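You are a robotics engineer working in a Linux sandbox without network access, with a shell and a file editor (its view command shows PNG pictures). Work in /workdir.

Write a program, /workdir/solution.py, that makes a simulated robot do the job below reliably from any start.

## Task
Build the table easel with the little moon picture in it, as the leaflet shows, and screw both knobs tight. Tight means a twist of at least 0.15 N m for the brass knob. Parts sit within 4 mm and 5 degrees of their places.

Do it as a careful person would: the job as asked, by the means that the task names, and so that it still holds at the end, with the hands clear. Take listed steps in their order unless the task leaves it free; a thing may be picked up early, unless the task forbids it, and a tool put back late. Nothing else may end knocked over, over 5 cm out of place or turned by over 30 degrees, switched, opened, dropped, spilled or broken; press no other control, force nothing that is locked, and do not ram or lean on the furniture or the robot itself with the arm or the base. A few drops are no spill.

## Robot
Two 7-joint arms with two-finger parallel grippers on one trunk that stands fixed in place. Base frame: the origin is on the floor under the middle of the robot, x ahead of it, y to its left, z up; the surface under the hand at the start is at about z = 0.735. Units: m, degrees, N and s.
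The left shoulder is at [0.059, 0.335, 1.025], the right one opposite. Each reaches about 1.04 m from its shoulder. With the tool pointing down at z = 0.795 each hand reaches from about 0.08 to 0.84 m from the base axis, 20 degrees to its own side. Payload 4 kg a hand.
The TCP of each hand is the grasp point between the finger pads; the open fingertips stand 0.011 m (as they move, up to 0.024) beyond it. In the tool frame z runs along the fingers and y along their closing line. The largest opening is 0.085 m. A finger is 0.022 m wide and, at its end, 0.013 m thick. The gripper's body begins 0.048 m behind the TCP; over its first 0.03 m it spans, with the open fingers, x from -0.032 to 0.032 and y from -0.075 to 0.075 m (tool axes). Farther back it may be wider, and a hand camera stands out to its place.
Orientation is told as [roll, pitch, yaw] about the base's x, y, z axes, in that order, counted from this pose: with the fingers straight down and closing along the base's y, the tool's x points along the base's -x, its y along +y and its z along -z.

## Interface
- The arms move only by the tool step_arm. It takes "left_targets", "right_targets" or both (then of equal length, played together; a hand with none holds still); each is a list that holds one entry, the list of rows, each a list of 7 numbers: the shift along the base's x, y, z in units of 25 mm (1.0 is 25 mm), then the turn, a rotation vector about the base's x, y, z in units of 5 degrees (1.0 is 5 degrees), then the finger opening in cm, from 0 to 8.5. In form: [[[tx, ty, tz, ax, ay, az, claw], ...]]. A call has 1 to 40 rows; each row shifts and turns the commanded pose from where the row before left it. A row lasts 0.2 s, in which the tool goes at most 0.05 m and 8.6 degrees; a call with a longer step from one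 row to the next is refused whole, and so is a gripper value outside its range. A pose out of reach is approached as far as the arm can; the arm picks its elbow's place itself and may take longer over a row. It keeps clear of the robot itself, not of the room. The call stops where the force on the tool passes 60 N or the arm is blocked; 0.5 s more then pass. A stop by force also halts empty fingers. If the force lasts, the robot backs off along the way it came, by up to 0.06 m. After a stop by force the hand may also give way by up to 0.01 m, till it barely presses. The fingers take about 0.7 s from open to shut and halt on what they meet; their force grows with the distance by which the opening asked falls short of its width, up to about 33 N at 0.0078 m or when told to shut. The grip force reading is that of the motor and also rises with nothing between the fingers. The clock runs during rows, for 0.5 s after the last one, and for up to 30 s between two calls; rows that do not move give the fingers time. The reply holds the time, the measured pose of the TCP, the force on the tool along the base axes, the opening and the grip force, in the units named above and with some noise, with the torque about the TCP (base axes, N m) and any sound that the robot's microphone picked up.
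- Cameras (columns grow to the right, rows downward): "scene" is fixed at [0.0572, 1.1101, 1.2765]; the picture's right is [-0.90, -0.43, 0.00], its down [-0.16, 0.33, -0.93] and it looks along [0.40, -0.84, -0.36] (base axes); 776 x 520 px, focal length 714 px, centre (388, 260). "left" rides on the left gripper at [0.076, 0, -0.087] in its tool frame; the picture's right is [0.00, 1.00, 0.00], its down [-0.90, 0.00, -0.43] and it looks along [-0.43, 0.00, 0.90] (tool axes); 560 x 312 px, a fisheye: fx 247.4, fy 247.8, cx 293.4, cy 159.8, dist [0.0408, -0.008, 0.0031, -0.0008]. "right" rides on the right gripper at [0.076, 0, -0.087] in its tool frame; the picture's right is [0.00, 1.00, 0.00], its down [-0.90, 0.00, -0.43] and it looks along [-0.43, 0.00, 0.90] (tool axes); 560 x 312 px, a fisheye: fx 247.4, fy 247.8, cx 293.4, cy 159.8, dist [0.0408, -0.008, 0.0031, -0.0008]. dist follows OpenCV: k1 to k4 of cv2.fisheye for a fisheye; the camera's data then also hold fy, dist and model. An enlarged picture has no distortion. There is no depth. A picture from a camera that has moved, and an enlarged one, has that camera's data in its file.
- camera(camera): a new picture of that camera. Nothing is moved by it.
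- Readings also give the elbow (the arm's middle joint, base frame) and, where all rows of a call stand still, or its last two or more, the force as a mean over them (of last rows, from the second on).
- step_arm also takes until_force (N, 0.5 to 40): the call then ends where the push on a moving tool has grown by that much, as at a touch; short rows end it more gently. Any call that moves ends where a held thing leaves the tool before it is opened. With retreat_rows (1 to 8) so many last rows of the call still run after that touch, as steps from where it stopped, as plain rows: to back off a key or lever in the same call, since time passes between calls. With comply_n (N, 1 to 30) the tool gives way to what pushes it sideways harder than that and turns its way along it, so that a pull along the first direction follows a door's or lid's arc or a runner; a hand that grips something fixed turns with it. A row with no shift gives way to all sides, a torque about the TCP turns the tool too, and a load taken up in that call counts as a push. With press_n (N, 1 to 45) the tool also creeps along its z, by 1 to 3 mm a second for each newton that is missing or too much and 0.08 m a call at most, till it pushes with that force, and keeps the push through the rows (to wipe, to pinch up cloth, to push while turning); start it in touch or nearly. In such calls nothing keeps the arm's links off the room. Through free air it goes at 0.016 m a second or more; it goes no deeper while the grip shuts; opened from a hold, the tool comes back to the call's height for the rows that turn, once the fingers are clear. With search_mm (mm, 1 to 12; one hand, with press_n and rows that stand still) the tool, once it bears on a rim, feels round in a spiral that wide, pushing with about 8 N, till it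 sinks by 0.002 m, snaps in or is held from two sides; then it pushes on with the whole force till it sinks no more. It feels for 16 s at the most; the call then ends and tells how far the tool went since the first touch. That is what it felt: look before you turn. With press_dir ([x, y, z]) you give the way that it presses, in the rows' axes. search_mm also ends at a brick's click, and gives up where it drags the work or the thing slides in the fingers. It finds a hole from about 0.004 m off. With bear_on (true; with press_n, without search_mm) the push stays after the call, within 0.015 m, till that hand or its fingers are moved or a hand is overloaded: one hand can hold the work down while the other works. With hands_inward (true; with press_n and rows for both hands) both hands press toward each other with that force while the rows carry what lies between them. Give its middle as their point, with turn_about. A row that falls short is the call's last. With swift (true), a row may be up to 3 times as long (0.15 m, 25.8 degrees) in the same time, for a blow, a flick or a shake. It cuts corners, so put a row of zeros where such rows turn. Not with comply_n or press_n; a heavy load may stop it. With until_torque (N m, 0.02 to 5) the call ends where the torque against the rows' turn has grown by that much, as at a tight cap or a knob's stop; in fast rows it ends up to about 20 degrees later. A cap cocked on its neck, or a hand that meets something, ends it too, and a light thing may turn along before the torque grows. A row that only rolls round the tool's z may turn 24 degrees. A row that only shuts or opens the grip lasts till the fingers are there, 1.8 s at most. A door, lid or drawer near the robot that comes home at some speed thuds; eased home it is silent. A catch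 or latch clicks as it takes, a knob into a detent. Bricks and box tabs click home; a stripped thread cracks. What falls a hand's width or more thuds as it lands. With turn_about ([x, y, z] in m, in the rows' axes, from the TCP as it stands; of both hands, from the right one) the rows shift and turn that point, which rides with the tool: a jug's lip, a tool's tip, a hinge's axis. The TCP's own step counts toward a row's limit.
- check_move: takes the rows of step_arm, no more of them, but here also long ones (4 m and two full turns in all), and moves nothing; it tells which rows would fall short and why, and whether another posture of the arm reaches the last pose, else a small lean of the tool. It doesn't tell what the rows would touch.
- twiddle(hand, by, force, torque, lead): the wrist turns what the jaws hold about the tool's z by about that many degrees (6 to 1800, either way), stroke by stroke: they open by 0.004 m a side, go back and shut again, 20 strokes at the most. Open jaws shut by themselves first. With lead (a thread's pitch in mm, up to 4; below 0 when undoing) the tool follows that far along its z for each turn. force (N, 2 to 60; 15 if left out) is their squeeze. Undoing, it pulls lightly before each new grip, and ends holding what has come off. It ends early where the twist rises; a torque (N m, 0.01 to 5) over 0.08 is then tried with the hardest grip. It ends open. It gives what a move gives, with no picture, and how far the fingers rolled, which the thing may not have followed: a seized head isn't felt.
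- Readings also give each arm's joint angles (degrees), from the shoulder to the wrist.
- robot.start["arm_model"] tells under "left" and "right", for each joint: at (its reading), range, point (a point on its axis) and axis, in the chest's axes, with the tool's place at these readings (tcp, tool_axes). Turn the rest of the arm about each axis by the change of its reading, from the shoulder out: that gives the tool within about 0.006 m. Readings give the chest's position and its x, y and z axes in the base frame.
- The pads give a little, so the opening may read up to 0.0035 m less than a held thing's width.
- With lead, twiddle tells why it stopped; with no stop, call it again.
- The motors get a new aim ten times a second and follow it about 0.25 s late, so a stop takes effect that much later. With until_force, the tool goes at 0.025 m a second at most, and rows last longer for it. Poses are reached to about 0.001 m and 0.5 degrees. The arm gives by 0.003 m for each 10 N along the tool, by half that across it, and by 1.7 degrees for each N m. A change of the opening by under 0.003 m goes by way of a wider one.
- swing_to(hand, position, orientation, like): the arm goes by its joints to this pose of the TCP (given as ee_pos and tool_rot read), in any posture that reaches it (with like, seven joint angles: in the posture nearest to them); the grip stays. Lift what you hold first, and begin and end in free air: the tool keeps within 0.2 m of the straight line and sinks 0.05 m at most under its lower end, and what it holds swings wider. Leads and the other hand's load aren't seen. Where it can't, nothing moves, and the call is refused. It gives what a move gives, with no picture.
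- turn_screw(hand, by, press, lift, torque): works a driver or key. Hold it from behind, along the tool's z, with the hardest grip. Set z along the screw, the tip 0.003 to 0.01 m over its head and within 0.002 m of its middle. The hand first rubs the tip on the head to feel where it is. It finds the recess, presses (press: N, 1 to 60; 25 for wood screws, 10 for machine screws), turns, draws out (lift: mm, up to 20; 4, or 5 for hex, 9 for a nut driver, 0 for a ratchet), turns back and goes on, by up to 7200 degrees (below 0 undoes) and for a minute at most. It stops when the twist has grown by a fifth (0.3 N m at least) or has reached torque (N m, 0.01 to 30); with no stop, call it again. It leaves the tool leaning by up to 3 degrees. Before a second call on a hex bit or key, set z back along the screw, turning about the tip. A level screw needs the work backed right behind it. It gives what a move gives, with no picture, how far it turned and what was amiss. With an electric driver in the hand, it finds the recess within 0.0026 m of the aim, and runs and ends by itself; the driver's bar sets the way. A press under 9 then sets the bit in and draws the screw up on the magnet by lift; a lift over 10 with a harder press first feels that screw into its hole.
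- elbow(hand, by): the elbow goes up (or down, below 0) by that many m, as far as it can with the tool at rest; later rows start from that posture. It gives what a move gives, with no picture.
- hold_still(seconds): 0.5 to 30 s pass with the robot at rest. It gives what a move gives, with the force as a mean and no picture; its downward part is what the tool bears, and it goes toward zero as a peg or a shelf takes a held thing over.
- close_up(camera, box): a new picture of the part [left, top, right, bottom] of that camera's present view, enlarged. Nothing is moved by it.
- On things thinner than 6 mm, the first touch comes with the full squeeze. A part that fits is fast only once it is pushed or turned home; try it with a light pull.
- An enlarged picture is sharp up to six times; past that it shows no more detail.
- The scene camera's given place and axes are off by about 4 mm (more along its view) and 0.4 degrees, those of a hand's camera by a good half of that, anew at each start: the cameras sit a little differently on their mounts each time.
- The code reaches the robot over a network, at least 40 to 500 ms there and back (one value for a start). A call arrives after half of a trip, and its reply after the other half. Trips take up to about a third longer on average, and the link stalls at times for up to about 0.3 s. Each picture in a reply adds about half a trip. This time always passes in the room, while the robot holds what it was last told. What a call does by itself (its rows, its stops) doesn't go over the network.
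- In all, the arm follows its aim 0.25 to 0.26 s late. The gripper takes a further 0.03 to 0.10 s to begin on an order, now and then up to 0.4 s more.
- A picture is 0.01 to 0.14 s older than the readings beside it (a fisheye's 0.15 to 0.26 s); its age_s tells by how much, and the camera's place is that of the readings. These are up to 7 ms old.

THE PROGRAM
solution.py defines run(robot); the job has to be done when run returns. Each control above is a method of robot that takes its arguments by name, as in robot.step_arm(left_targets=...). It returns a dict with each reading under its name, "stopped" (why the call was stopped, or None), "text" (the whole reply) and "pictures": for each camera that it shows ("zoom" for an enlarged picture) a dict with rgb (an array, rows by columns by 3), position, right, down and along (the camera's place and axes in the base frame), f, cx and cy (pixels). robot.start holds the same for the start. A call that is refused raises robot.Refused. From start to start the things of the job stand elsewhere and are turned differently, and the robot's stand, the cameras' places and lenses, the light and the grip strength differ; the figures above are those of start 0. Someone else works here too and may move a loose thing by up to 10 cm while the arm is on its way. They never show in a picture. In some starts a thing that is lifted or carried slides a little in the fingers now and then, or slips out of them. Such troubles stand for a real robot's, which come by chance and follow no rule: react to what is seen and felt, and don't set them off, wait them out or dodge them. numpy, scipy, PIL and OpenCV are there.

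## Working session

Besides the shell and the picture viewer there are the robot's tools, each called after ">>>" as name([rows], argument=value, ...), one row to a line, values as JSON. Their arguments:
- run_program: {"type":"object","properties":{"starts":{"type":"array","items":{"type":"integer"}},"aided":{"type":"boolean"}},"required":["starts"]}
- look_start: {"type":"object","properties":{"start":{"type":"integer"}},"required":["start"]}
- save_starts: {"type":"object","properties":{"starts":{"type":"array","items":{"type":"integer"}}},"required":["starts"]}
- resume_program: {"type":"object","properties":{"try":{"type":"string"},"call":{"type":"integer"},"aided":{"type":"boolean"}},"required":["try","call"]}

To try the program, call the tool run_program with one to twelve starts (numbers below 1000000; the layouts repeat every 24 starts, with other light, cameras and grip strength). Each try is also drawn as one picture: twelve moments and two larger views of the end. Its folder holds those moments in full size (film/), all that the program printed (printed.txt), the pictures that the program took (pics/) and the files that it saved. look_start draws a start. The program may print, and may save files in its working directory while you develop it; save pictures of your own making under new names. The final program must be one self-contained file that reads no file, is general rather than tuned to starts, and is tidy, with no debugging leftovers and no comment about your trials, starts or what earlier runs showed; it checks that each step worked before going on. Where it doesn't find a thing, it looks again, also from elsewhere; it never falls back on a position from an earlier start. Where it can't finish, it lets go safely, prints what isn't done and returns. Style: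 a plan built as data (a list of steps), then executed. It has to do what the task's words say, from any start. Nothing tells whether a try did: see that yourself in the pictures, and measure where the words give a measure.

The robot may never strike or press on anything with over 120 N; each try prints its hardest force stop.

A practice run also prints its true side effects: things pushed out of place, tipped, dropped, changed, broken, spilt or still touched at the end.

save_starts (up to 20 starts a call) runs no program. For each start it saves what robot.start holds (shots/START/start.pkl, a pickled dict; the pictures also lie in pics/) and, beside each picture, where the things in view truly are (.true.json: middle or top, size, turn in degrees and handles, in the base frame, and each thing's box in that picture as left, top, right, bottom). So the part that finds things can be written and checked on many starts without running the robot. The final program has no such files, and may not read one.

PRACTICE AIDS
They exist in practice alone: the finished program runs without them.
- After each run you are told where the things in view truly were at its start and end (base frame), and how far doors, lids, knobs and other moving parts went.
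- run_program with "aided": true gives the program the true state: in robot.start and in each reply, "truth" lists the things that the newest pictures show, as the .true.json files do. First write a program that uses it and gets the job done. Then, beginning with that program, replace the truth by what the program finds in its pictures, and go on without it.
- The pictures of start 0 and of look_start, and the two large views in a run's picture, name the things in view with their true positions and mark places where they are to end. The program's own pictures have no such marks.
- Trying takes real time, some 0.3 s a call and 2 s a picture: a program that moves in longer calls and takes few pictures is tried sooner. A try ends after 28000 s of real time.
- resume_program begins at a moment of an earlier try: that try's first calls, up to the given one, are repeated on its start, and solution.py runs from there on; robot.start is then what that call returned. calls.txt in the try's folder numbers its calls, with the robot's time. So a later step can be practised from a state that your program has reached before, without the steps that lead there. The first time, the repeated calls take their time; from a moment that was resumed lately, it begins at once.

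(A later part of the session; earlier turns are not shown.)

```bash
cd /workdir; python3 - <<'E'
import sys; sys.path.insert(0,'dev')
from sub import sub
sub('src/50_handling.py',"itertools.chain([stance] * free,","itertools.chain([stance] if free else [],")
sub('src/80_plan.py',"except (Trouble, ArithmeticError, LookupError, ValueError, cv2.error) as trouble:","except Exception as trouble:")
E
cat dev/lib.py | head -30; dev/tr.sh 028_start26 255 292 230; cd dev; python3 show.py 028_start26 265 270 271 273
```

```text
import glob,sys,time,pickle
sys.path.insert(0,'/workdir/dev')
exec(compile(''.join(open(f).read() for f in sorted(glob.glob('/workdir/src/*.py'))),'/tmp/all.py','exec'))
open('/tmp/all.py','w').write(''.join(open(f).read() for f in sorted(glob.glob('/workdir/src/*.py'))))
np.set_printoptions(suppress=True,linewidth=200,precision=3)
def overlay(view,items,sc=1.0,blockers=Boxes()):
    im=np.ascontiguousarray((255*(view.image/255.)**.75).astype(np.uint8)[...,::-1]); im=cv2.resize(im,None,fx=sc,fy=sc)
    for shape,pose in items:
        if pose is None: continue
        p,al,m,w=match(shape,pose,view,blockers,2.4)
        for u,mm,ww in zip((view.project(p)+.5)*sc-.5,m,w):
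            cv2.circle(im,(int(u[0]*16),int(u[1]*16)),18,(255,0,0) if ww>.5 and abs(mm)<1.2 else (0,0,255),-1,cv2.LINE_AA,4)
    return im
def sheet(ims,cols,out='/tmp/m.png'):
    ims=list(ims)
    while len(ims)%cols: ims.append(ims[0]*0)
    cv2.imwrite(out,np.vstack([np.hstack(ims[i:i+cols]) for i in range(0,len(ims),cols)]))
255 t423.8 L n1 p[725.5 219.4 914.8] r[-0.8 -0.2 -95.5] F[-0.8 1.1 -0.2] T[-0.02 0.0 0.0] w32.9   <pick_up/set_claw>
256 t425.1 L n3 p[723.8 220.8 888.8] r[-0.4 0.0 -95.4] F[0.4 -0.1 -1.0] T[-0.03 0.03 0.0] w32.9   <pick_up/settle>
257 t426.1 L n2 p[723.6 220.8 889.6] r[-0.4 0.0 -95.4] F[-0.3 -0.2 -0.4] T[0.0 -0.01 0.01] w32.9   <pick_up/settle>
258 t427.1 L n2 p[723.1 220.3 889.1] r[-0.8 0.1 -95.1] F[0.5 0.5 0.5] T[0.01 0.02 0.04] w32.9   <pick_up/settle>
259 t429.1 {until_force: 6}  L n7 p[722.6 220.2 854.8] r[-0.8 0.1 -95.1] F[0.0 0.1 -0.6] T[0.0 0.01 0.01] w32.9   <pick_up/feel>
260 t430.9 L n1 p[722.1 220.6 854.9] r[-0.9 0.1 -95.1] F[0.3 0.3 0.1] T[0.0 0.0 0.03] w10.8   <pick_up/set_claw>
262 t432.6 L n4 p[723.1 222.4 900.9] r[-0.8 0.1 -95.1] F[-0.1 0.7 -0.2] T[-0.04 0.02 -0.02] w10.8   <pick_up/pick_up>
263 t438.9 L n28 p[675.2 40.8 953.2] r[-10.6 0.1 90.7] F[0.3 -0.5 -0.3] T[0.0 0.01 -0.02] w10.8   <go/tr>
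264 t441.6 R n9 p[624.3 -169.0 950.3] r[-63.5 -3.8 175.2] F[0.2 0.3 -0.3] T[-0.02 -0.01 0.0] w85.3   <aim/tr>
   refit base 0.88 (661.9 40.2 735.0 | -0.0 -0.0 90.3) moved (-0.2 -0.9 0.0 | -0.0 -0.0 -0.1) [0.72 0.76]
   refit picture 0.89 (697.2 40.8 843.6 | -11.4 1.1 91.0) moved (-0.4 -0.9 -0.5 | -0.7 0.9 0.5) [0.55 0.8]
267 t443.2 L n2 p[675.6 39.1 953.7] r[-10.2 -0.8 90.2] F[-0.1 -0.1 -0.5] T[0.01 -0.04 0.0] w10.8   <line_up/settle>
268 t444.6 L n4 p[654.8 39.0 931.0] r[-10.2 -0.8 89.7] F[-0.1 0.3 -0.4] T[-0.01 0.02 -0.04] w10.8   <line_up/settle>
269 t445.9 L n2 p[654.7 38.9 929.4] r[-10.1 -0.8 89.8] F[0.5 0.4 -1.2] T[-0.04 0.0 -0.01] w10.8   <line_up/settle>
272 t451.6 R n21 p[525.2 -109.6 967.4] r[46.4 -36.5 -11.7] F[-0.1 0.3 0.2] T[-0.03 -0.05 0.0] w85.3   <aim/tr>
   refit base 0.87 (661.9 39.6 735.0 | -0.0 -0.0 90.4) moved (-0.7 -0.0 -0.0 | -0.0 -0.0 0.1) [0.55 0.65 0.83]
   refit picture 0.84 (674.9 46.0 819.4 | -10.3 -0.9 89.6) moved (5.8 0.4 0.5 | 0.5 -0.9 -0.7) [0.46 0.88 0.71]
274 t453.1 L n2 p[649.2 34.4 927.8] r[-10.5 -0.1 90.6] F[-0.1 0.5 -1.1] T[0.04 0.0 0.0] w10.8   <line_up/settle>
275 t454.1 L n2 p[649.2 34.4 927.4] r[-10.4 -0.1 90.6] F[-1.2 -0.9 0.2] T[-0.01 0.03 0.03] w10.8   <line_up/settle>
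276 t455.1 L n2 p[650.0 33.1 927.8] r[-10.4 -0.1 90.6] F[-0.4 0.8 -0.9] T[-0.04 0.03 0.0] w10.8   <line_up/settle>
277 t456.3 {until_force: 4}  L n3 p[651.8 32.3 917.5] r[-10.4 -0.1 90.6] F[-0.7 -0.3 -0.3] T[0.02 0.0 0.0] w10.8   <push_home/feel>
278 t459.4 {until_force: 2.5}  L n12 p[652.3 33.1 910.8] r[-10.4 -0.1 90.6] F[-0.1 -0.8 -0.8] T[0.01 0.03 0.02] w10.8   <push_home/feel>
279 t461.6 {press_n: 10 press_dir: [0.185 0.001 -0.983]}  L n8 p[654.6 33.6 908.3] r[-10.5 0.1 90.6] F[-1.9 2.7 9.0] T[-0.02 0.15 -0.01] w10.8   <push_home/press>
280 t462.4 L n1 p[654.6 33.5 908.3] r[-10.5 0.0 90.6] F[-2.2 0.9 6.2] T[-0.03 0.14 -0.04] w10.8   <release/open_and_leave>
281 t463.9 L n1 p[654.5 33.6 908.3] r[-10.4 0.0 90.6] F[0.0 0.0 0.5] T[0.05 0.01 -0.02] w33.2   <open_and_leave/set_claw>
282 t465.5 L n5 p[642.5 34.2 963.0] r[-10.4 0.0 90.6] F[0.5 0.2 0.7] T[0.01 0.0 0.03] w33.2   <release/open_and_leave>
   refit base 0.87 (661.4 39.4 735.0 | -0.0 -0.0 90.4) moved (-0.2 0.5 -0.0 | 0.0 0.0 -0.0) [0.82 0.68]
   sits picture True (2.6 -0.6 -0.6 | -0.7 0.1 0.0) [0.65 0.83]
      base (661.4 39.4 735.0 | -0.0 -0.0 90.4)  
      picture (673.2 39.5 799.0 | -10.7 -0.0 90.4) placed 
      picture holder (724.0 220.0 735.0 | 0.0 -0.0 -96.2)  
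      ledge (660.6 39.4 784.4 | -10.0 -0.0 90.4) placed 
      top bar (676.5 -277.3 735.0 | 0.0 -0.0 156.8)  
      mast (668.0 -10.6 750.1 | 10.7 0.0 -89.6) placed 
      mast (667.4 89.4 750.1 | 0.0 -10.7 0.4) placed 
      knob (644.8 350.6 735.0 | -0.0 0.0 -117.7)  
      knob (615.6 276.5 735.0 | 0.0 -0.0 120.8)  
== 7 put the top bar on the studs call 284 cpu35
285 t469.3 L n13 p[597.0 330.4 1068.3] r[9.2 19.9 -177.4] F[0.2 0.5 -0.5] T[0.01 -0.01 -0.02] w33.2   <park/tr>
286 t470.7 L n1 p[597.2 330.1 1068.1] r[9.1 19.8 -177.4] F[0.4 -0.1 -0.4] T[0.02 -0.02 0.01] w85.2   <park/set_claw>
287 t476.2 R n24 p[596.6 -330.4 1065.8] r[-8.8 19.9 177.9] F[-0.3 0.5 -0.2] T[0.01 0.01 -0.02] w85.3   <park/tr>
   MOVE top bar right grip (0.0 -7.5 23.5 | 180.0 0.0 180.0) from (676.5 -277.3 735.0 | 0.0 -0.0 156.8) to (639.5 39.2 899.5 | -10.7 -0.0 90.4) mount
290 t478.9 R n6 p[648.8 -260.4 909.2] r[-1.6 1.8 149.9] F[0.5 -0.6 0.1] T[0.0 0.01 -0.01] w85.3   <aim/tr>
   refit top bar 0.97 (677.3 -276.6 735.0 | 0.0 -0.0 156.8) moved (-0.4 -0.9 0.0 | 0.0 -0.0 0.0) [0.96]
292 t480.5 R n4 p[681.0 -270.6 818.6] r[-0.2 -0.2 156.9] F[-0.1 0.8 0.0] T[-0.03 0.0 -0.02] w85.3   <go/tr>
265 right (560, 560, 3) px/mm 1.5  base 0.83 pict 0.49 pict 0.65 ledg 0.68 mast 0.72 mast 0.84 knob 0.76 knob 0.83
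270 left (560, 560, 3) px/mm 1.5  base 0.50 pict 0.02 ledg 0.45 mast 0.68
271 right (560, 560, 3) px/mm 1.7  base 0.72 pict 0.39 pict 0.53 ledg 0.61 mast 0.61
273 right (560, 560, 3) px/mm 1.6  base 0.76 pict 0.44 pict 0.40 ledg 0.84 mast 0.83 mast 0.93 knob 0.70 knob 0.68
```

View /tmp/m.png

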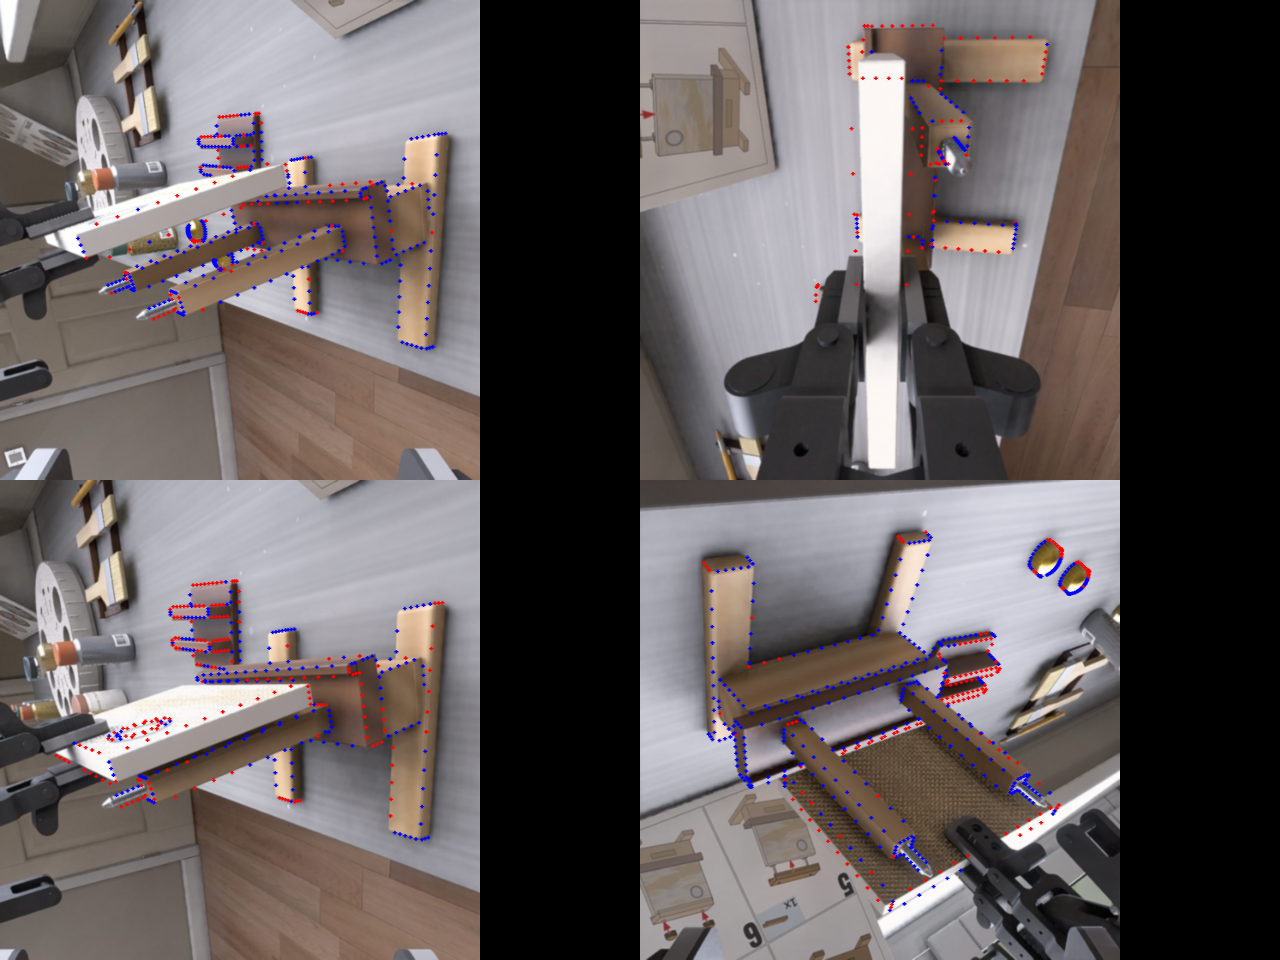

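```bash
cd /workdir/dev; export OMP_NUM_THREADS=1; cat > p2.py <<'E'
from u4 import *
r='028_start26'; D=views(r); P=poses(r); F=records(r,'fits')
f=[f for f in F if f['n']==273 and f['name']=='picture'][0]
w=state(r,273,D,P); arm=w.arms[0]; part=w.one(PICTURE); part.put(f['before'],arm)
vs=[mkview(D[n]) for n in (270,271,273)]
shape=w.whole(part); scr=w.screens(part)
for nm,pose in (('before',f['before']),('after',f['pose'])):
    print(nm,[np.round(support(shape,pose,[v],scr,0.8),2) for v in vs])
for nudge in SMALL_SLIPS:
    g=arm.pose@nudge@inverse(arm.pose)@f['before']
    p=fit(shape,g,vs,scr,IN_HAND,arm.pose,MEDIUM)
    print(fmt(inverse(f['before'])@p),np.round(support(shape,p,vs,scr,.8),2),[np.round(support(shape,p,[v],scr,0.8),2) for v in vs])
p0=fit(shape,f['before'],vs,scr,IN_HAND,arm.pose,FINE)
print(fmt(inverse(f['before'])@p0),np.round(support(shape,p0,vs,scr,.8),2))
ims=[cv2.resize(overlay(v,[(shape,p)],1.0,scr),(560,560)) for p in (f['before'],f['pose']) for v in vs]
sheet(ims,3)
E
python3 p2.py
```

```text
before [array([6.83, 0.54]), array([18.04,  0.83]), array([7.  , 0.58])]
after [array([5.88, 0.47]), array([25. ,  0.9]), array([16.17,  0.76])]
(1.0 0.0 0.6 | 0.0 -1.0 -0.2) [42.76  0.81] [array([6.56, 0.53]), array([15.99,  0.79]), array([20.21,  0.81])]
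(-4.1 -0.6 0.7 | -0.3 -1.1 0.2) [20.52  0.63] [array([6.35, 0.52]), array([5.06, 0.56]), array([9.12, 0.63])]
(6.0 0.4 0.5 | 0.5 -0.9 -0.7) [46.99  0.84] [array([5.89, 0.47]), array([24.66,  0.9 ]), array([16.45,  0.76])]
(0.7 1.3 -3.9 | 0.5 -0.2 0.5) [19.14  0.62] [array([4.91, 0.47]), array([6.26, 0.59]), array([7.98, 0.59])]
(-13.0 -0.9 2.4 | -0.4 6.5 0.8) [12.45  0.57] [array([3.94, 0.5 ]), array([11.52,  0.75]), array([-3.02,  0.39])]
(11.2 0.8 1.1 | 0.8 -5.7 -0.9) [21.15  0.63] [array([6.05, 0.51]), array([9.25, 0.62]), array([5.85, 0.57])]
(1.1 0.1 0.6 | 0.1 -0.5 -0.1) [38.16  0.77]
```

View /tmp/m.png

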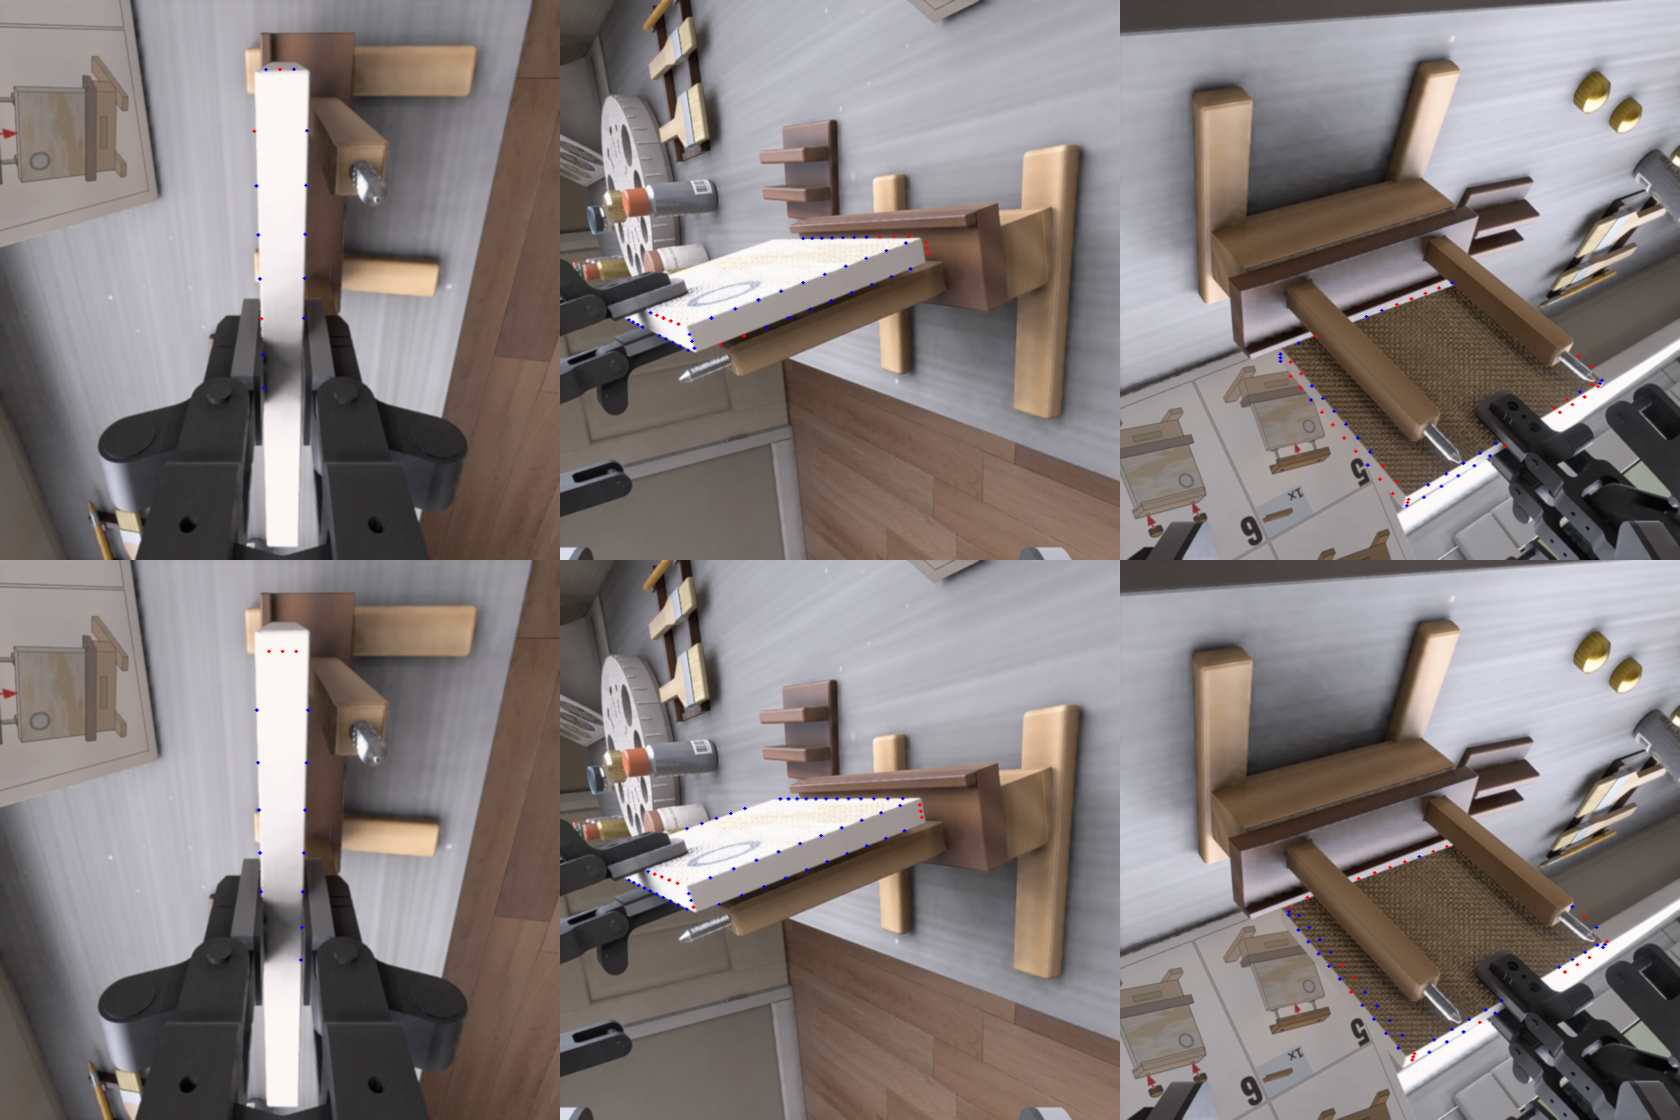

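```bash
cd /workdir/dev; cat fin.py; python3 - <<'E'
from rl import *
T=records('028_start26','truth')
for n,t in T:
    if n in (270,273,283,284):
        print(n,[x for x in t if 'pict' in str(x.get('name',''))or 'canvas' in str(x)])
print([x['name'] for x in T[5][1]])
E
ls ../runs | tr '\n' ' '; du -sh ../runs; df -h /workdir | tail -1
```

```text
# fin.py RUN... : parts relative to the base over time, from the aided truth (or last only)
import pickle,sys,numpy as np
def recs(r):
    out=[]
    with open(f'/workdir/runs/{r}/truth.pkl','rb') as f:
        try:
            while 1: out.append(pickle.load(f))
        except EOFError: return out
NOM={'easel ledge':(0,-21.3,34),'little moon picture':(0,-18.6,92),'easel top bar':(0,0,148)}
def rel(T):
    b=[t for t in T if t['name']=='easel base']
    if not b: return None
    b=b[0]; a=np.radians(b['yaw']); R=np.array([[np.cos(a),-np.sin(a),0],[np.sin(a),np.cos(a),0],[0,0,1]]); o=[]
    for t in T:
        if t['name'] in NOM:
            d=(np.subtract(t['centre'],b['centre'])*1e3)@R-NOM[t['name']]
            if np.linalg.norm(d)<25: o.append('%s(%.0f %.0f %.0f|%.0f t%d)'%(t['name'].split()[-1][:3],*d,(t['yaw']-b['yaw']+180)%360-180,t['tilt']))
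    return 'yaw%.0f '%b['yaw']+' '.join(o)
if __name__=='__main__':
  for r in sys.argv[1:]:
    if r.startswith('-'): continue
    L=[(n,rel(T)) for n,T in recs(r)]; L=[l for l in L if l[1] and 'pic' in l[1]]
    if '-a' in sys.argv:
        p=None
        for n,s in L:
            if s!=p: print(n,s)
            p=s
    elif L: print(r,*L[-1])
270 [{'name': 'little moon picture', 'centre': [0.665, 0.041, 0.874], 'size': [0.15, 0.015, 0.11], 'yaw': 90.0, 'tilt': 10, 'foot_top_z': [0.817, 0.931]}, {'name': 'picture holder', 'centre': [0.721, 0.219, 0.75], 'size': [0.08, 0.07, 0.03], 'yaw': -95.0, 'tilt': 0, 'foot_top_z': [0.735, 0.765]}]
273 [{'name': 'little moon picture', 'centre': [0.665, 0.041, 0.874], 'size': [0.15, 0.015, 0.11], 'yaw': 90.0, 'tilt': 10, 'foot_top_z': [0.817, 0.931]}, {'name': 'picture holder', 'centre': [0.721, 0.219, 0.75], 'size': [0.08, 0.07, 0.03], 'yaw': -95.0, 'tilt': 0, 'foot_top_z': [0.735, 0.765]}]
283 [{'name': 'little moon picture', 'centre': [0.663, 0.035, 0.853], 'size': [0.15, 0.015, 0.11], 'yaw': 91.0, 'tilt': 11, 'foot_top_z': [0.797, 0.908]}, {'name': 'picture holder', 'centre': [0.721, 0.219, 0.75], 'size': [0.08, 0.07, 0.03], 'yaw': -95.0, 'tilt': 0, 'foot_top_z': [0.735, 0.765]}]
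284 [{'name': 'little moon picture', 'centre': [0.663, 0.035, 0.853], 'size': [0.15, 0.015, 0.11], 'yaw': 91.0, 'tilt': 11, 'foot_top_z': [0.797, 0.908]}, {'name': 'picture holder', 'centre': [0.721, 0.219, 0.75], 'size': [0.08, 0.07, 0.03], 'yaw': -95.0, 'tilt': 0, 'foot_top_z': [0.735, 0.765]}]
['easel base', 'easel mast', 'easel mast', 'easel ledge', 'easel top bar', 'little moon picture', 'brass knob', 'brass knob', 'sealed gold glitter bottle', 'sealed silver metallic bottle', 'caddy handle', 'sealed base coat jar', 'wide chip brush', 'leaflet', 'round mirror bezel', 'narrow chip brush']
002_start0 003_start0 004_start0 005_start0 006_start0 007_start0 008_start7 008_start8 009_start1 009_start11 009_start12 009_start13 009_start15 009_start17 009_start19 009_start2 009_start3 009_start4 009_start5 009_start6 010_start19 010_start4 011_start1 012_start1 013_start11 013_start7 014_start7 015_start7 016_start11 016_start7 017_start11 018_start11 019_start11 020_start11 021_start11 022_start11 023_start11 024_start11 025_start27 025_start28 025_start31 025_start35 026_start24 026_start25 026_start26 026_start29 026_start30 026_start32 026_start36 026_start37 026_start39 026_start41 026_start43 026_start51 027_start30 028_start24 028_start25 028_start26 028_start28 028_start29 028_start30 028_start32 028_start36 028_start37 028_start41 028_start43 028_start51 2.3G	../runs
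/dev/vda        252G  3.7G   78G   5% /
```

```bash
cd /workdir/dev; export OMP_NUM_THREADS=1; cat > p3.py <<'E'
# collect picture cases: in-hand (line_up) and sits
from u4 import *
cases=[]
for r in sorted(os.listdir('/workdir/runs')):
    if not os.path.exists(f'/workdir/runs/{r}/fits.pkl') or not os.path.exists(f'/workdir/runs/{r}/truth.pkl') or r<'013': continue
    try: D=views(r); P=poses(r); F=records(r,'fits'); T=dict(records(r,'truth'))
    except Exception as e: print(r,e); continue
    seen=set()
    for f in F:
        ns=[v[0] for v in f['views']]
        if f['n'] not in P or any(n not in D for n in ns) or tuple(ns) in seen: continue
        l=P[f['n']][1]
        names=[p[0] for p in f['parts']]
        if 'picture' not in names: continue
        tr=[t for n in ns for t in T.get(n,[]) if t['name']=='little moon picture']
        tb=[t for n in ns for t in T.get(n,[]) if t['name']=='easel base']
        if not tr: continue
        kind=None
        if f['name']=='picture' and ('line_up' in l or 'measure' in l): kind='hand'
        if f['name']=='base' and 'confirm' in l and tb:
            pp=f['parts'][names.index('picture')][1]
            bp=f['parts'][0][1]
            if distance(pp,bp)<0.09: kind='sits'
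        if not kind: continue
        seen.add(tuple(ns))
        try: arms=P[ns[0]][0]
        except KeyError: continue
        cases.append(dict(r=r,kind=kind,ns=ns,f=f,truth=tr[-1],base=tb[-1] if tb else None,arm=arms[D[ns[0]]['arm']],D=[D[n] for n in ns]))
pickle.dump(cases,open('/tmp/pic_cases.pkl','wb'))
for c in cases:
    f=c['f']; pose=f['parts'][[p[0] for p in f['parts']].index('picture')][1]
    print(c['r'],c['kind'],c['ns'],np.round((apply(pose,PICTURE.middle)-c['truth']['centre'])@pose[:3,:3]*1e3,1),'w%.1f'%(c['arm'][1]*1e3))
E
python3 p3.py | awk '{print}' | head -150
```

```text
025_start28 hand [242, 243] [ 0.1  1.5 -0.1] w85.1
025_start28 hand [247, 248, 250] [ 0.5  1.5 -0.7] w10.0
025_start28 sits [258, 259] [ 0.3 -0.9 -0.7] w85.1
025_start28 sits [293, 294] [ 2.6 -0.7 -0.1] w85.2
026_start32 hand [210, 209] [-0.  -0.  -0.7] w11.1
026_start32 hand [215, 216, 220] [ 0.2  0.  -0.4] w11.1
026_start32 sits [230, 231] [ 0.2 -2.1 -1. ] w85.4
026_start32 sits [265, 266] [-2.1  0.7  0.2] w84.8
027_start30 sits [724] [1.5 0.6 0.1] w44.8
028_start24 hand [257, 256] [ 0.6 -0.1  0.9] w10.9
028_start24 hand [262, 263, 268] [-0.2 -0.8  1.3] w10.9
028_start24 sits [277, 278] [ 0.3 -0.5  1. ] w85.3
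028_start24 sits [336, 337] [-0.7  0.6  0.4] w85.0
028_start24 sits [401] [-0.9  0.3  0.4] w43.7
028_start24 sits [482] [-0.9  1.2  0.5] w45.4
028_start24 sits [520] [-1.5  1.1  0.4] w43.7
028_start24 sits [597] [-1.4 -0.4  0.1] w45.5
028_start25 hand [273, 272] [-0.5 -0.5 -0.1] w11.8
028_start25 hand [277, 278, 286] [-0.2 -0.4 -0.8] w11.8
028_start25 sits [295, 296] [-0.5 -1.3  2. ] w85.5
028_start25 sits [334, 335] [-0.6 -0.6 -0.4] w84.7
028_start25 sits [375] [-0.1 -0.7 -0.5] w44.0
028_start25 sits [454] [ 1.1  0.6 -0.3] w44.7
028_start25 sits [524] [-0.2  0.2 -0.2] w43.5
028_start25 sits [601] [ 1.1  0.1 -0.3] w44.7
028_start26 hand [266, 265] [-0.4 -0.3 -0.6] w10.8
028_start26 hand [270, 271, 273] [ 4.3  0.1 -0.6] w10.8
028_start26 sits [283, 284] [ 4.3 -1.6 -0.9] w85.3
028_start26 sits [322, 323] [ 4.8 -0.4 -0. ] w85.2
028_start26 sits [362] [ 5.5 -0.2 -0. ] w44.2
028_start26 sits [439] [6.1 1.  0.2] w45.3
028_start26 sits [476] [7.  0.7 0.2] w43.1
028_start26 sits [556] [6.2 0.1 0. ] w44.8
028_start29 hand [285, 284] [-0.8 -0.3  0.3] w10.5
028_start29 hand [292, 293, 295] [-0.6 -0.5  0.1] w10.5
028_start29 sits [303, 304] [-0.5 -1.6 -0.4] w85.1
028_start29 sits [341, 342] [-2.1 -1.1 -0.2] w84.8
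028_start29 sits [381] [-0.8 -0.5 -0.2] w44.1
028_start29 sits [457] [-0.   0.1 -0. ] w45.7
028_start29 sits [496] [ 0.3 -0.1 -0.2] w43.8
028_start29 sits [571] [ 0.1 -0.6 -0.3] w45.9
028_start30 hand [253, 252] [-0.5  0.  -0.4] w11.2
028_start30 hand [256, 257, 259] [-0.5 -0.3  0.3] w11.2
028_start30 sits [267, 268] [-0.2 -1.  -0.4] w84.7
028_start30 sits [305, 306] [0.1 0.1 0.1] w84.9
028_start30 sits [372] [1.1 0.2 0.1] w43.9
028_start30 sits [448] [0.4 0.5 0.2] w44.9
028_start30 sits [505] [1.4 0.4 0.2] w44.0
028_start30 sits [583] [1.  0.4 0.2] w45.5
028_start32 hand [247, 246] [-1.6  0.1 -0.5] w11.2
028_start32 hand [251, 252, 255] [ 0.3 -0.1 -0.1] w11.2
028_start32 sits [263, 264] [ 0.1 -1.6 -0.2] w85.4
028_start32 sits [299, 300] [1.1 0.7 0.2] w85.2
028_start32 sits [387] [1.1 1.2 0.4] w43.6
028_start32 sits [464] [1.9 0.7 0.3] w44.8
028_start36 hand [219, 218] [ 0.9 -0.4 -0. ] w11.4
028_start36 hand [222, 223, 225] [ 0.6 -0.1 -0.4] w11.4
028_start36 sits [233, 234] [ 0.7 -0.7 -0.5] w84.7
028_start36 sits [270, 271] [0.1 0.8 0.2] w85.1
028_start36 sits [326] [0.5 0.1 0. ] w43.1
028_start36 sits [404] [ 0.4  0.3 -0. ] w44.8
028_start36 sits [461] [0.5 0.9 0.1] w43.6
028_start36 sits [536] [2.1 1.4 0.2] w44.9
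028_start37 hand [229, 228] [ 0.7 -0.4  0.1] w10.8
028_start37 hand [233, 234, 236] [ 0.6 -0.2 -0.4] w10.8
028_start37 sits [244, 245] [ 0.2 -0.6 -0.3] w85.1
028_start37 sits [285, 286] [-0.3  0.6  0.3] w85.3
028_start37 sits [321] [-0.8 -0.6 -0. ] w43.5
028_start37 sits [395] [0.2 0.3 0.1] w45.5
028_start37 sits [429] [-0.4  0.  -0.1] w44.2
028_start37 sits [508] [0.4 0.3 0. ] w45.7
028_start41 hand [286, 285] [-0.  -1.2  0.1] w11.0
028_start41 hand [289, 290, 294] [ 0.3 -1.  -0.6] w11.0
028_start41 sits [302, 303] [-0.2 -0.7 -0.3] w84.9
028_start41 sits [366, 367] [ 0.8 -1.4 -0.2] w85.1
028_start51 hand [199, 198] [ 0.6 -1.   0.2] w11.2
028_start51 hand [202, 203, 207] [ 0.5 -1.   0.4] w11.2
028_start51 sits [215, 216] [ 0.4 -1.5 -0. ] w85.2
028_start51 sits [251, 252] [0.1 1.  0.5] w85.1
028_start51 sits [288] [0.6 0.1 0.3] w43.4
028_start51 sits [365] [1.8 0.2 0.3] w45.6
028_start51 sits [399] [ 1.5 -0.7  0. ] w43.7
028_start51 sits [479] [1.5 0.7 0.2] w45.6
```

```bash
cd /workdir/dev; export OMP_NUM_THREADS=1; cat > p4.py <<'E'
from u4 import *
C=pickle.load(open('/tmp/pic_cases.pkl','rb'))
ims=[]
for c in C:
    if c['kind']=='hand' and len(c['ns'])==3:
        v=mkview(c['D'][0]); a=cv2.resize(np.ascontiguousarray(v.image.astype(np.uint8)[...,::-1]),(280,280))
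        s=[d for d in C if d['r']==c['r'] and d['kind']=='sits' and d['ns'][0]>c['ns'][0]][0]
        ims+= [a]+[cv2.resize(np.ascontiguousarray(mkview(d).image.astype(np.uint8)[...,::-1]),(280,280)) for d in s['D'][:2]]
sheet(ims,6)
E
python3 p4.py
```

```text
(no output)
```

View /tmp/m.png

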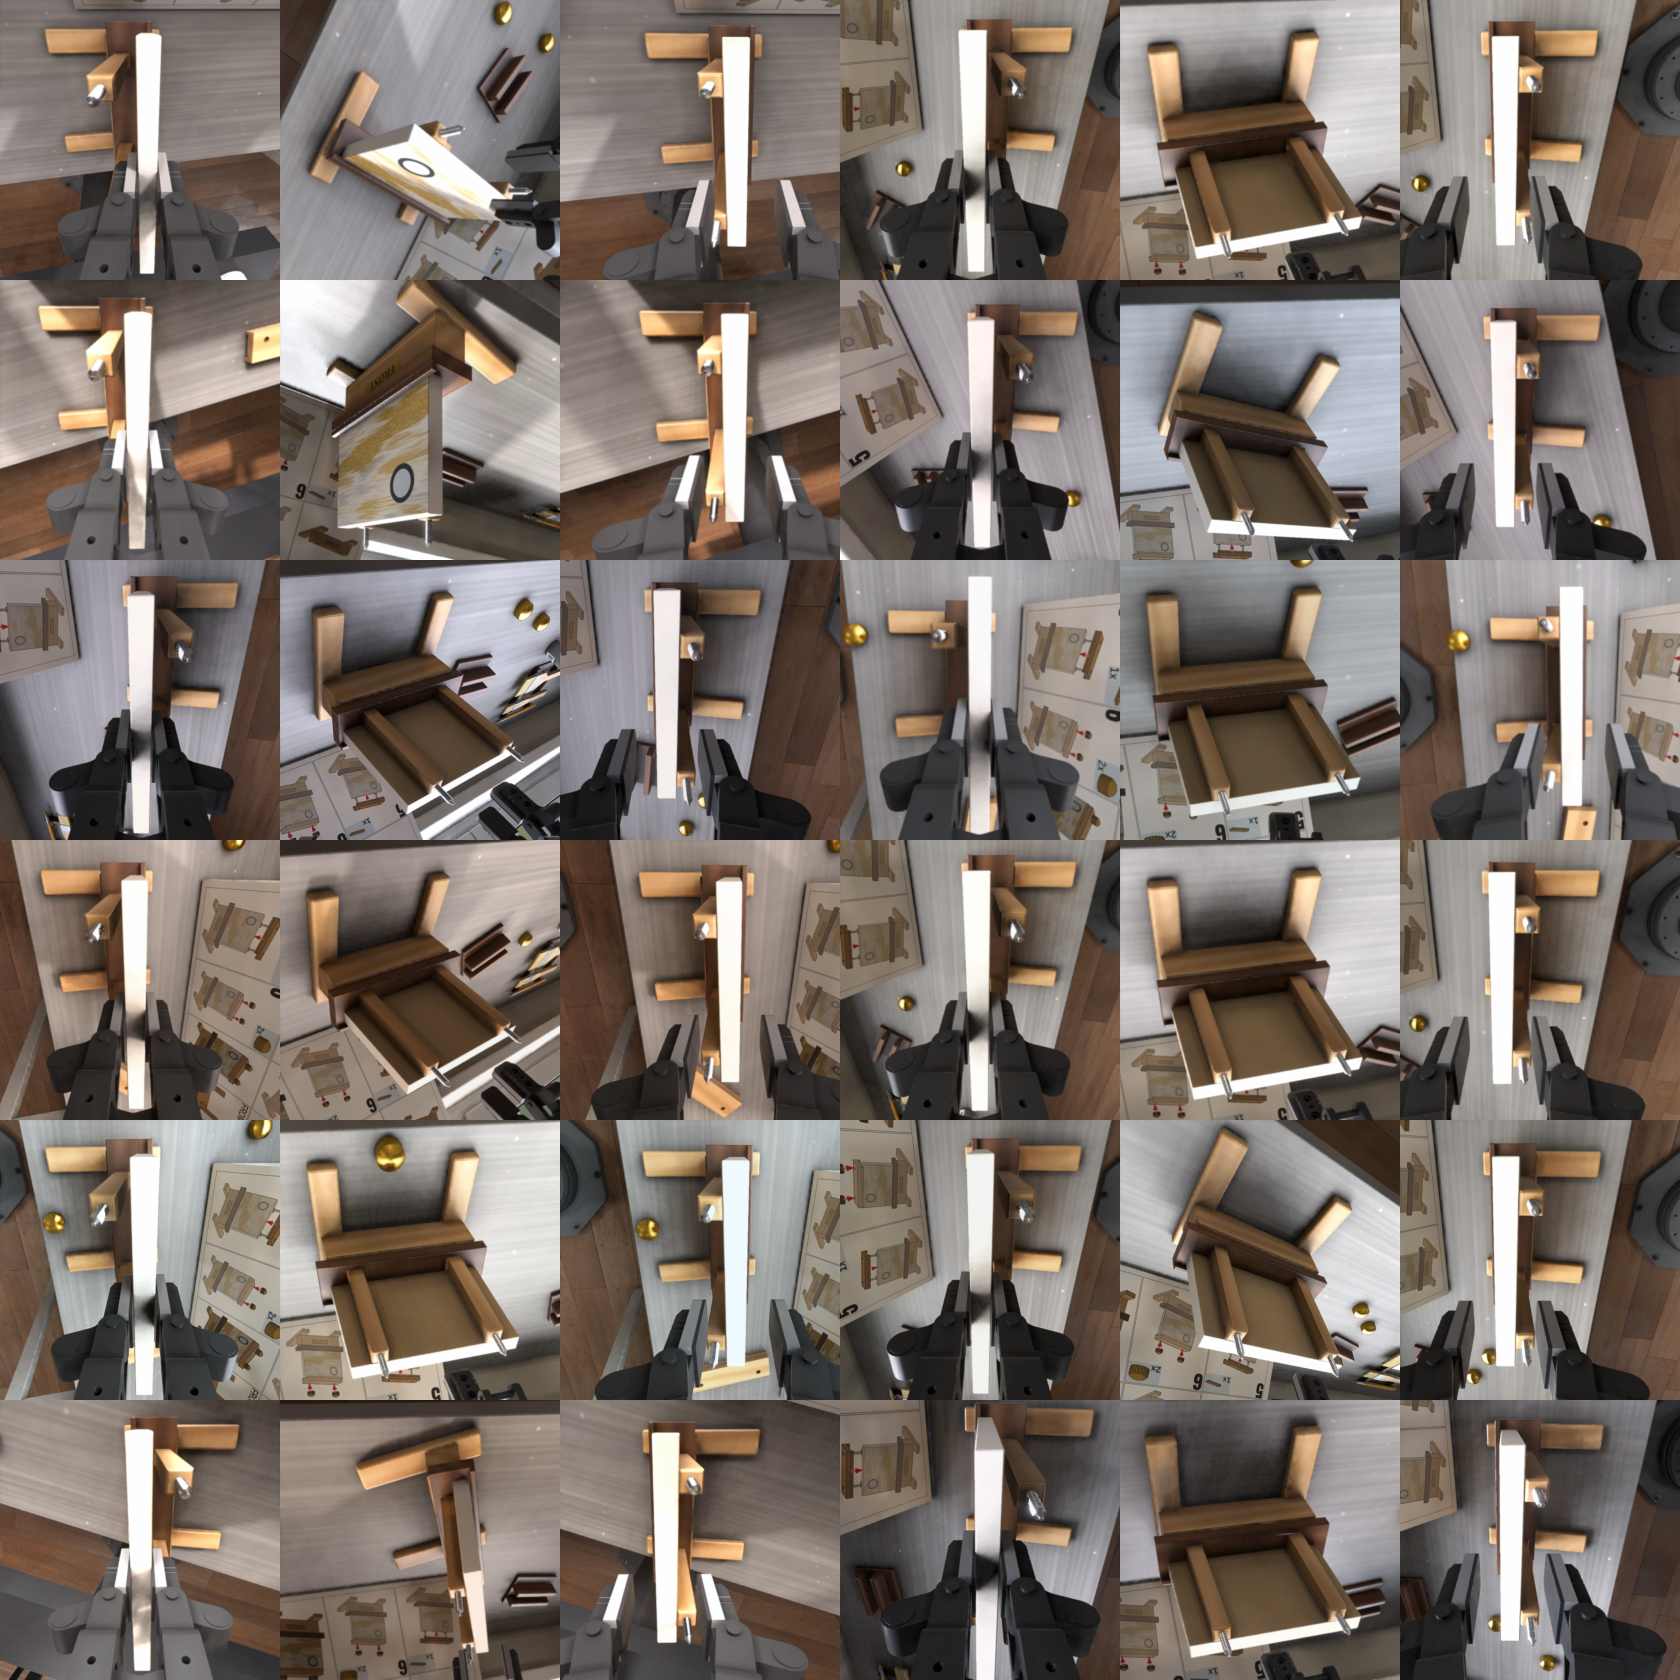

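```bash
cd /workdir/dev; export OMP_NUM_THREADS=1; cat > p5.py <<'E'
from u4 import *
C=pickle.load(open('/tmp/pic_cases.pkl','rb'))
def pshape(t,count,moon=()):
    s=picture_shape(t,moon)
    if count:
        ends=[edge(np.array([x*75,-t/2,110])*MM,np.array([x*75,t/2,110])*MM,Z,x*X,count=count) for x in (-1,1)]
        s.edges=np.concatenate([s.edges,*ends])
    return s
def screens(f,k): return Boxes.join(SH[a].inner.at(p) for j,(a,p) in enumerate(f['parts']) if j!=k)
first_sits=set()
for c in C:
    f=c['f']; k=[p[0] for p in f['parts']].index('picture'); pose=f['parts'][k][1]
    if c['kind']=='sits':
        if c['r'] in first_sits or len(c['ns'])<2: continue
        first_sits.add(c['r'])
    vs=[mkview(d) for d in c['D']]; scr=screens(f,k)
    err=lambda p:((apply(p,PICTURE.middle)-c['truth']['centre'])@p[:3,:3]*1e3)[0]
    true=pose@shift(-err(pose)*MM); out=''
    for count in (0,10,20):
        e=[]
        for off in (0,3,-3,6,-6,10,-10):
            g=true@shift(off*MM)
            if c['kind']=='hand':
                arm=c['arm'][0]; s=pshape(min(15,c['arm'][1]/MM),count)
                p=best_fit(s,[arm@n@inverse(arm)@g for n in SMALL_SLIPS],vs,scr,.8,spread=IN_HAND,pivot=arm,windows=MEDIUM)
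            else:
                s=pshape(15,count,(11.9,16.4))
                p=best_fit(s,[g@shift(x*MM) for x in (0,5,-5)],vs,scr,1.0,spread=(6,2,3,2,2,2),pivot=g@frame(PICTURE.middle),windows=MEDIUM)
            e.append(99 if p is None else err(p))
        out+=' | '+' '.join('%4.1f'%x for x in e)
    print(c['r'][4:],c['kind'],len(vs),out,flush=True)
E
python3 p5.py
```

```text
start28 hand 2  |  0.2  0.3  0.3  0.0  0.0  0.3  0.1 |  0.3  0.3  0.3  0.1 -0.1 99.0  0.1 |  0.3  0.3  0.3  0.2 99.0 99.0  0.1
start28 hand 3  |  0.5  0.5  0.5  0.5  0.5  0.5  0.5 |  0.6  0.6  2.1  0.6  0.6  0.6  0.6 |  0.6  0.6  0.9  0.6  0.6  0.6  0.6
start28 sits 2  | -0.3 -0.3 -0.3 -0.3 -0.3  1.6 -0.3 | -0.3 -0.3 -0.3 -0.2 -0.3  1.5 -0.3 | -0.3 -0.3 -0.3 -0.3 -0.3  1.5 -0.3
start32 hand 2  | -0.1 -0.1 -0.1  1.7 -0.1 -0.1 -0.1 | -0.0 -0.0 -0.0 -0.0 -0.0 -0.0 -0.0 | -0.0  0.0 -0.0 -0.0  0.0 -0.0 -0.0
start32 hand 3  |  0.2  0.6  0.2  0.6  0.2  0.6  0.2 |  0.4  0.5  0.5  0.5  0.5  0.4  0.4 |  0.5  0.5  0.5  0.5  0.5  0.5 99.0
start32 sits 2  |  0.8  0.8  0.2  0.8  0.8  0.8 -12.6 |  0.8  0.8  0.8  0.8  0.8  0.8 -6.5 |  0.8  0.8  0.8  0.8  0.8  0.8 -6.5
start24 hand 2  |  0.7  0.7  0.7  0.7  0.7  0.7  0.7 |  0.7  0.7  0.7  0.7  0.7  0.7  0.7 |  0.7  0.7  0.7  0.7  0.7  0.7  0.7
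start24 hand 3  | -0.2 -0.2 -0.3 -0.3 -0.2 -0.2 -0.3 | -0.2 -0.2 -0.2 -0.2 -0.3 -0.2 -0.2 | -0.2 -0.2 -0.2 -0.2 -0.2 -0.2 -0.2
start24 sits 2  |  0.7  0.8  0.7  0.7  0.7  2.4  0.7 |  0.6  0.6  0.6  0.6  0.6  5.2  0.6 |  0.6  0.6  0.6  0.6  0.6  5.2  0.7
start25 hand 2  | -0.4 -0.3 -0.4 -0.5 -0.3 -0.3 -0.5 |  0.9  0.9 -1.0 -1.0  0.9  0.9 -1.0 |  0.9  0.9 -1.1 -1.1  0.9  0.9 -1.1
start25 hand 3  | -0.1 -0.2 -0.2 -0.1 -0.1 -0.2 -0.2 | -0.2  0.5 -0.2 -0.1 -0.2 -0.2 -0.1 | -0.1  0.5 -0.5 -0.2 -0.1 -0.1 -0.2
start25 sits 2  |  0.0  0.0  0.0  0.0  0.0  0.1 -10.1 |  0.8  0.8  0.7  0.8  0.8  0.9 -3.0 |  0.9  0.9  0.9  0.9  0.9  2.2 -4.0
start26 hand 2  | -0.6  3.3 -1.5  4.5  0.9  0.9 -1.5 | -0.6  3.2 -1.5 -1.6  0.9  0.9 -1.5 | -0.6 -3.2 -1.5 -1.6  0.8  0.9 -0.6
start26 hand 3  |  4.6  2.6 -0.8  4.3  0.0  0.0 -0.7 |  0.0  0.4 -0.9 -0.9  0.1  0.1 -0.9 | -0.2  0.5 -1.0 -1.0  0.1  0.0 -1.0
start26 sits 2  | -0.7 -0.7 -0.7 -0.7 -0.7  7.1 -8.0 | -0.7 -0.7 -0.7 -0.7 -0.7  6.8 -2.2 | -0.7 -0.7 -0.7 -0.7 -0.7 99.0 -2.2
start29 hand 2  | -0.7 -0.7 -0.7 -0.8 -0.7 -0.8 -0.7 | -0.7 -0.7 -0.7 -0.7 -0.7 -0.7 -0.7 | -0.7 -0.7 -0.7 -0.7 -0.7 -0.7 -0.7
start29 hand 3  | -0.5 -0.4 -0.6 -0.6 -0.6 -0.5 -0.6 | -0.5 -0.5 -0.5 -0.5 -0.5 -0.5 -0.5 | -0.5 -0.5 -0.5 -0.5 -0.5 -0.5 -0.5
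start29 sits 2  |  0.0  0.0  0.0  0.0  0.0  0.0  0.0 | -0.1 -0.1 -0.1 -0.1 -0.1 -0.1 -0.1 | -0.1 -0.1 -0.1 -0.1 -0.1 -0.1 -0.1
start30 hand 2  | -0.5  0.9 -0.6  3.4 -0.6  3.4 -0.6 | -0.5 -0.6 -0.5 -0.5 -0.6  3.4 -0.5 | -0.5 -0.6 -0.6 -0.6 -0.6  3.4 -0.6
start30 hand 3  | -0.5 -0.5 -0.5 -0.5 -0.5 -0.5 -0.5 | -0.4  1.4 -0.4 -0.4  0.9  0.7 -0.4 | -0.4  1.7 -0.4 -0.3  1.5  1.5 -0.4
start30 sits 2  |  0.0  0.0  0.0  0.0  0.0  0.0 -7.1 |  0.3  0.0  0.0  0.3  0.0  1.3 -7.1 |  1.5  0.0  0.0  1.6  0.0  1.6 -7.1
start32 hand 2  | -0.9  2.0 -2.0  1.9 -2.0 -1.5 -4.2 | -3.9 -2.1 -4.8  2.5 -2.1 -1.7 -4.9 | -3.9 -1.9 -3.7 -2.0 -2.0 -1.7 -5.0
start32 hand 3  |  0.4  0.4 -0.7  0.4  0.4  0.4  0.4 |  0.2  0.2  0.2  0.2  0.2  0.2  0.2 |  0.2  0.2  0.2  0.2  0.2  0.2  0.2
start32 sits 2  |  0.6  0.6  0.6  0.6  0.6  0.6 -10.0 |  0.7  0.8  0.7  0.7  0.7  0.7 -1.9 |  0.8  0.8  0.8  0.8  0.8  0.8 -1.3
start36 hand 2  |  0.9  0.9  0.9  3.4  0.9  0.9  0.9 | -1.5 -1.5 -1.4 -1.5 -1.6 -0.9 -1.4 | -0.7 -0.7 -1.0 -0.7 -0.8 -0.9 -0.7
start36 hand 3  |  0.6  0.6  0.6  0.6  0.6  0.6  0.6 |  0.5  0.5  0.5  0.5  0.5  0.8  0.5 |  0.5  0.5  0.5  0.5  0.5  0.9  0.5
start36 sits 2  |  0.8  0.8  0.8  0.8  0.8  0.9 -8.1 |  0.9  0.8  0.8  0.9  0.8  0.8 -7.8 |  0.8  0.8  0.8  0.8  0.8  1.2 -8.1
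start37 hand 2  |  0.8  0.8 -0.4  0.8 -0.4  0.8 -0.4 |  0.7  0.8  0.8  0.8  0.8  0.8 -0.4 |  0.8  0.8  0.8  0.8  0.8  0.8 -0.4
start37 hand 3  |  0.6  0.6  0.3  0.4  0.6  0.6  0.4 |  0.7  0.7  4.3  0.2  0.7  0.7  0.2 |  0.8  0.8 -4.6  0.2  0.8  0.8  0.2
start37 sits 2  |  1.0  1.0  1.0  1.0  1.0  1.0 -6.0 |  0.6  0.6  0.6  0.6  0.6  0.6 -5.4 |  0.3  0.3  0.3  0.3  0.3  0.3 -4.9
start41 hand 2  | -0.0 -0.0 -0.0 -0.0 -0.0 -0.0 -0.0 | -0.2 -0.2 -0.2 -0.2 -0.2 -0.2 -0.2 | -0.2 -0.2 -0.2 -0.2 -0.2 -0.2 -0.2
start41 hand 3  |  0.3  0.3  0.3  0.3  0.3  0.3  0.3 |  0.2  0.2  0.2  0.2  0.2  0.2  0.2 |  0.2  0.2  0.2  0.2  0.2  0.2  0.2
start41 sits 2  | -0.5 -0.5 -0.5 -0.5 -0.5  2.8 -0.5 | -0.4 -0.4 -0.4 -0.4 -0.4  2.7 -5.4 | -0.4 -0.4 -0.4 -0.4 -0.4  2.2 -0.4
start51 hand 2  |  0.6  0.6  0.4  0.6  0.6  0.8  0.6 |  0.5  0.5  0.5  0.5  0.5  0.5  0.5 |  0.5  0.5  0.5  0.5  0.5  0.5  0.5
start51 hand 3  |  0.5  0.5  0.5  0.5  0.5  0.5  0.5 |  0.6  0.6  0.6  0.6  0.6  0.6  0.6 |  0.6  0.6  0.6  0.7  0.6  0.6  0.6
start51 sits 2  |  0.2  0.2  0.2  0.2  0.2  0.2 -7.1 |  0.2  0.2  0.2  0.2  0.2  0.2 -7.0 |  0.2  0.2  0.2  0.2  0.2  0.2 -6.9
```

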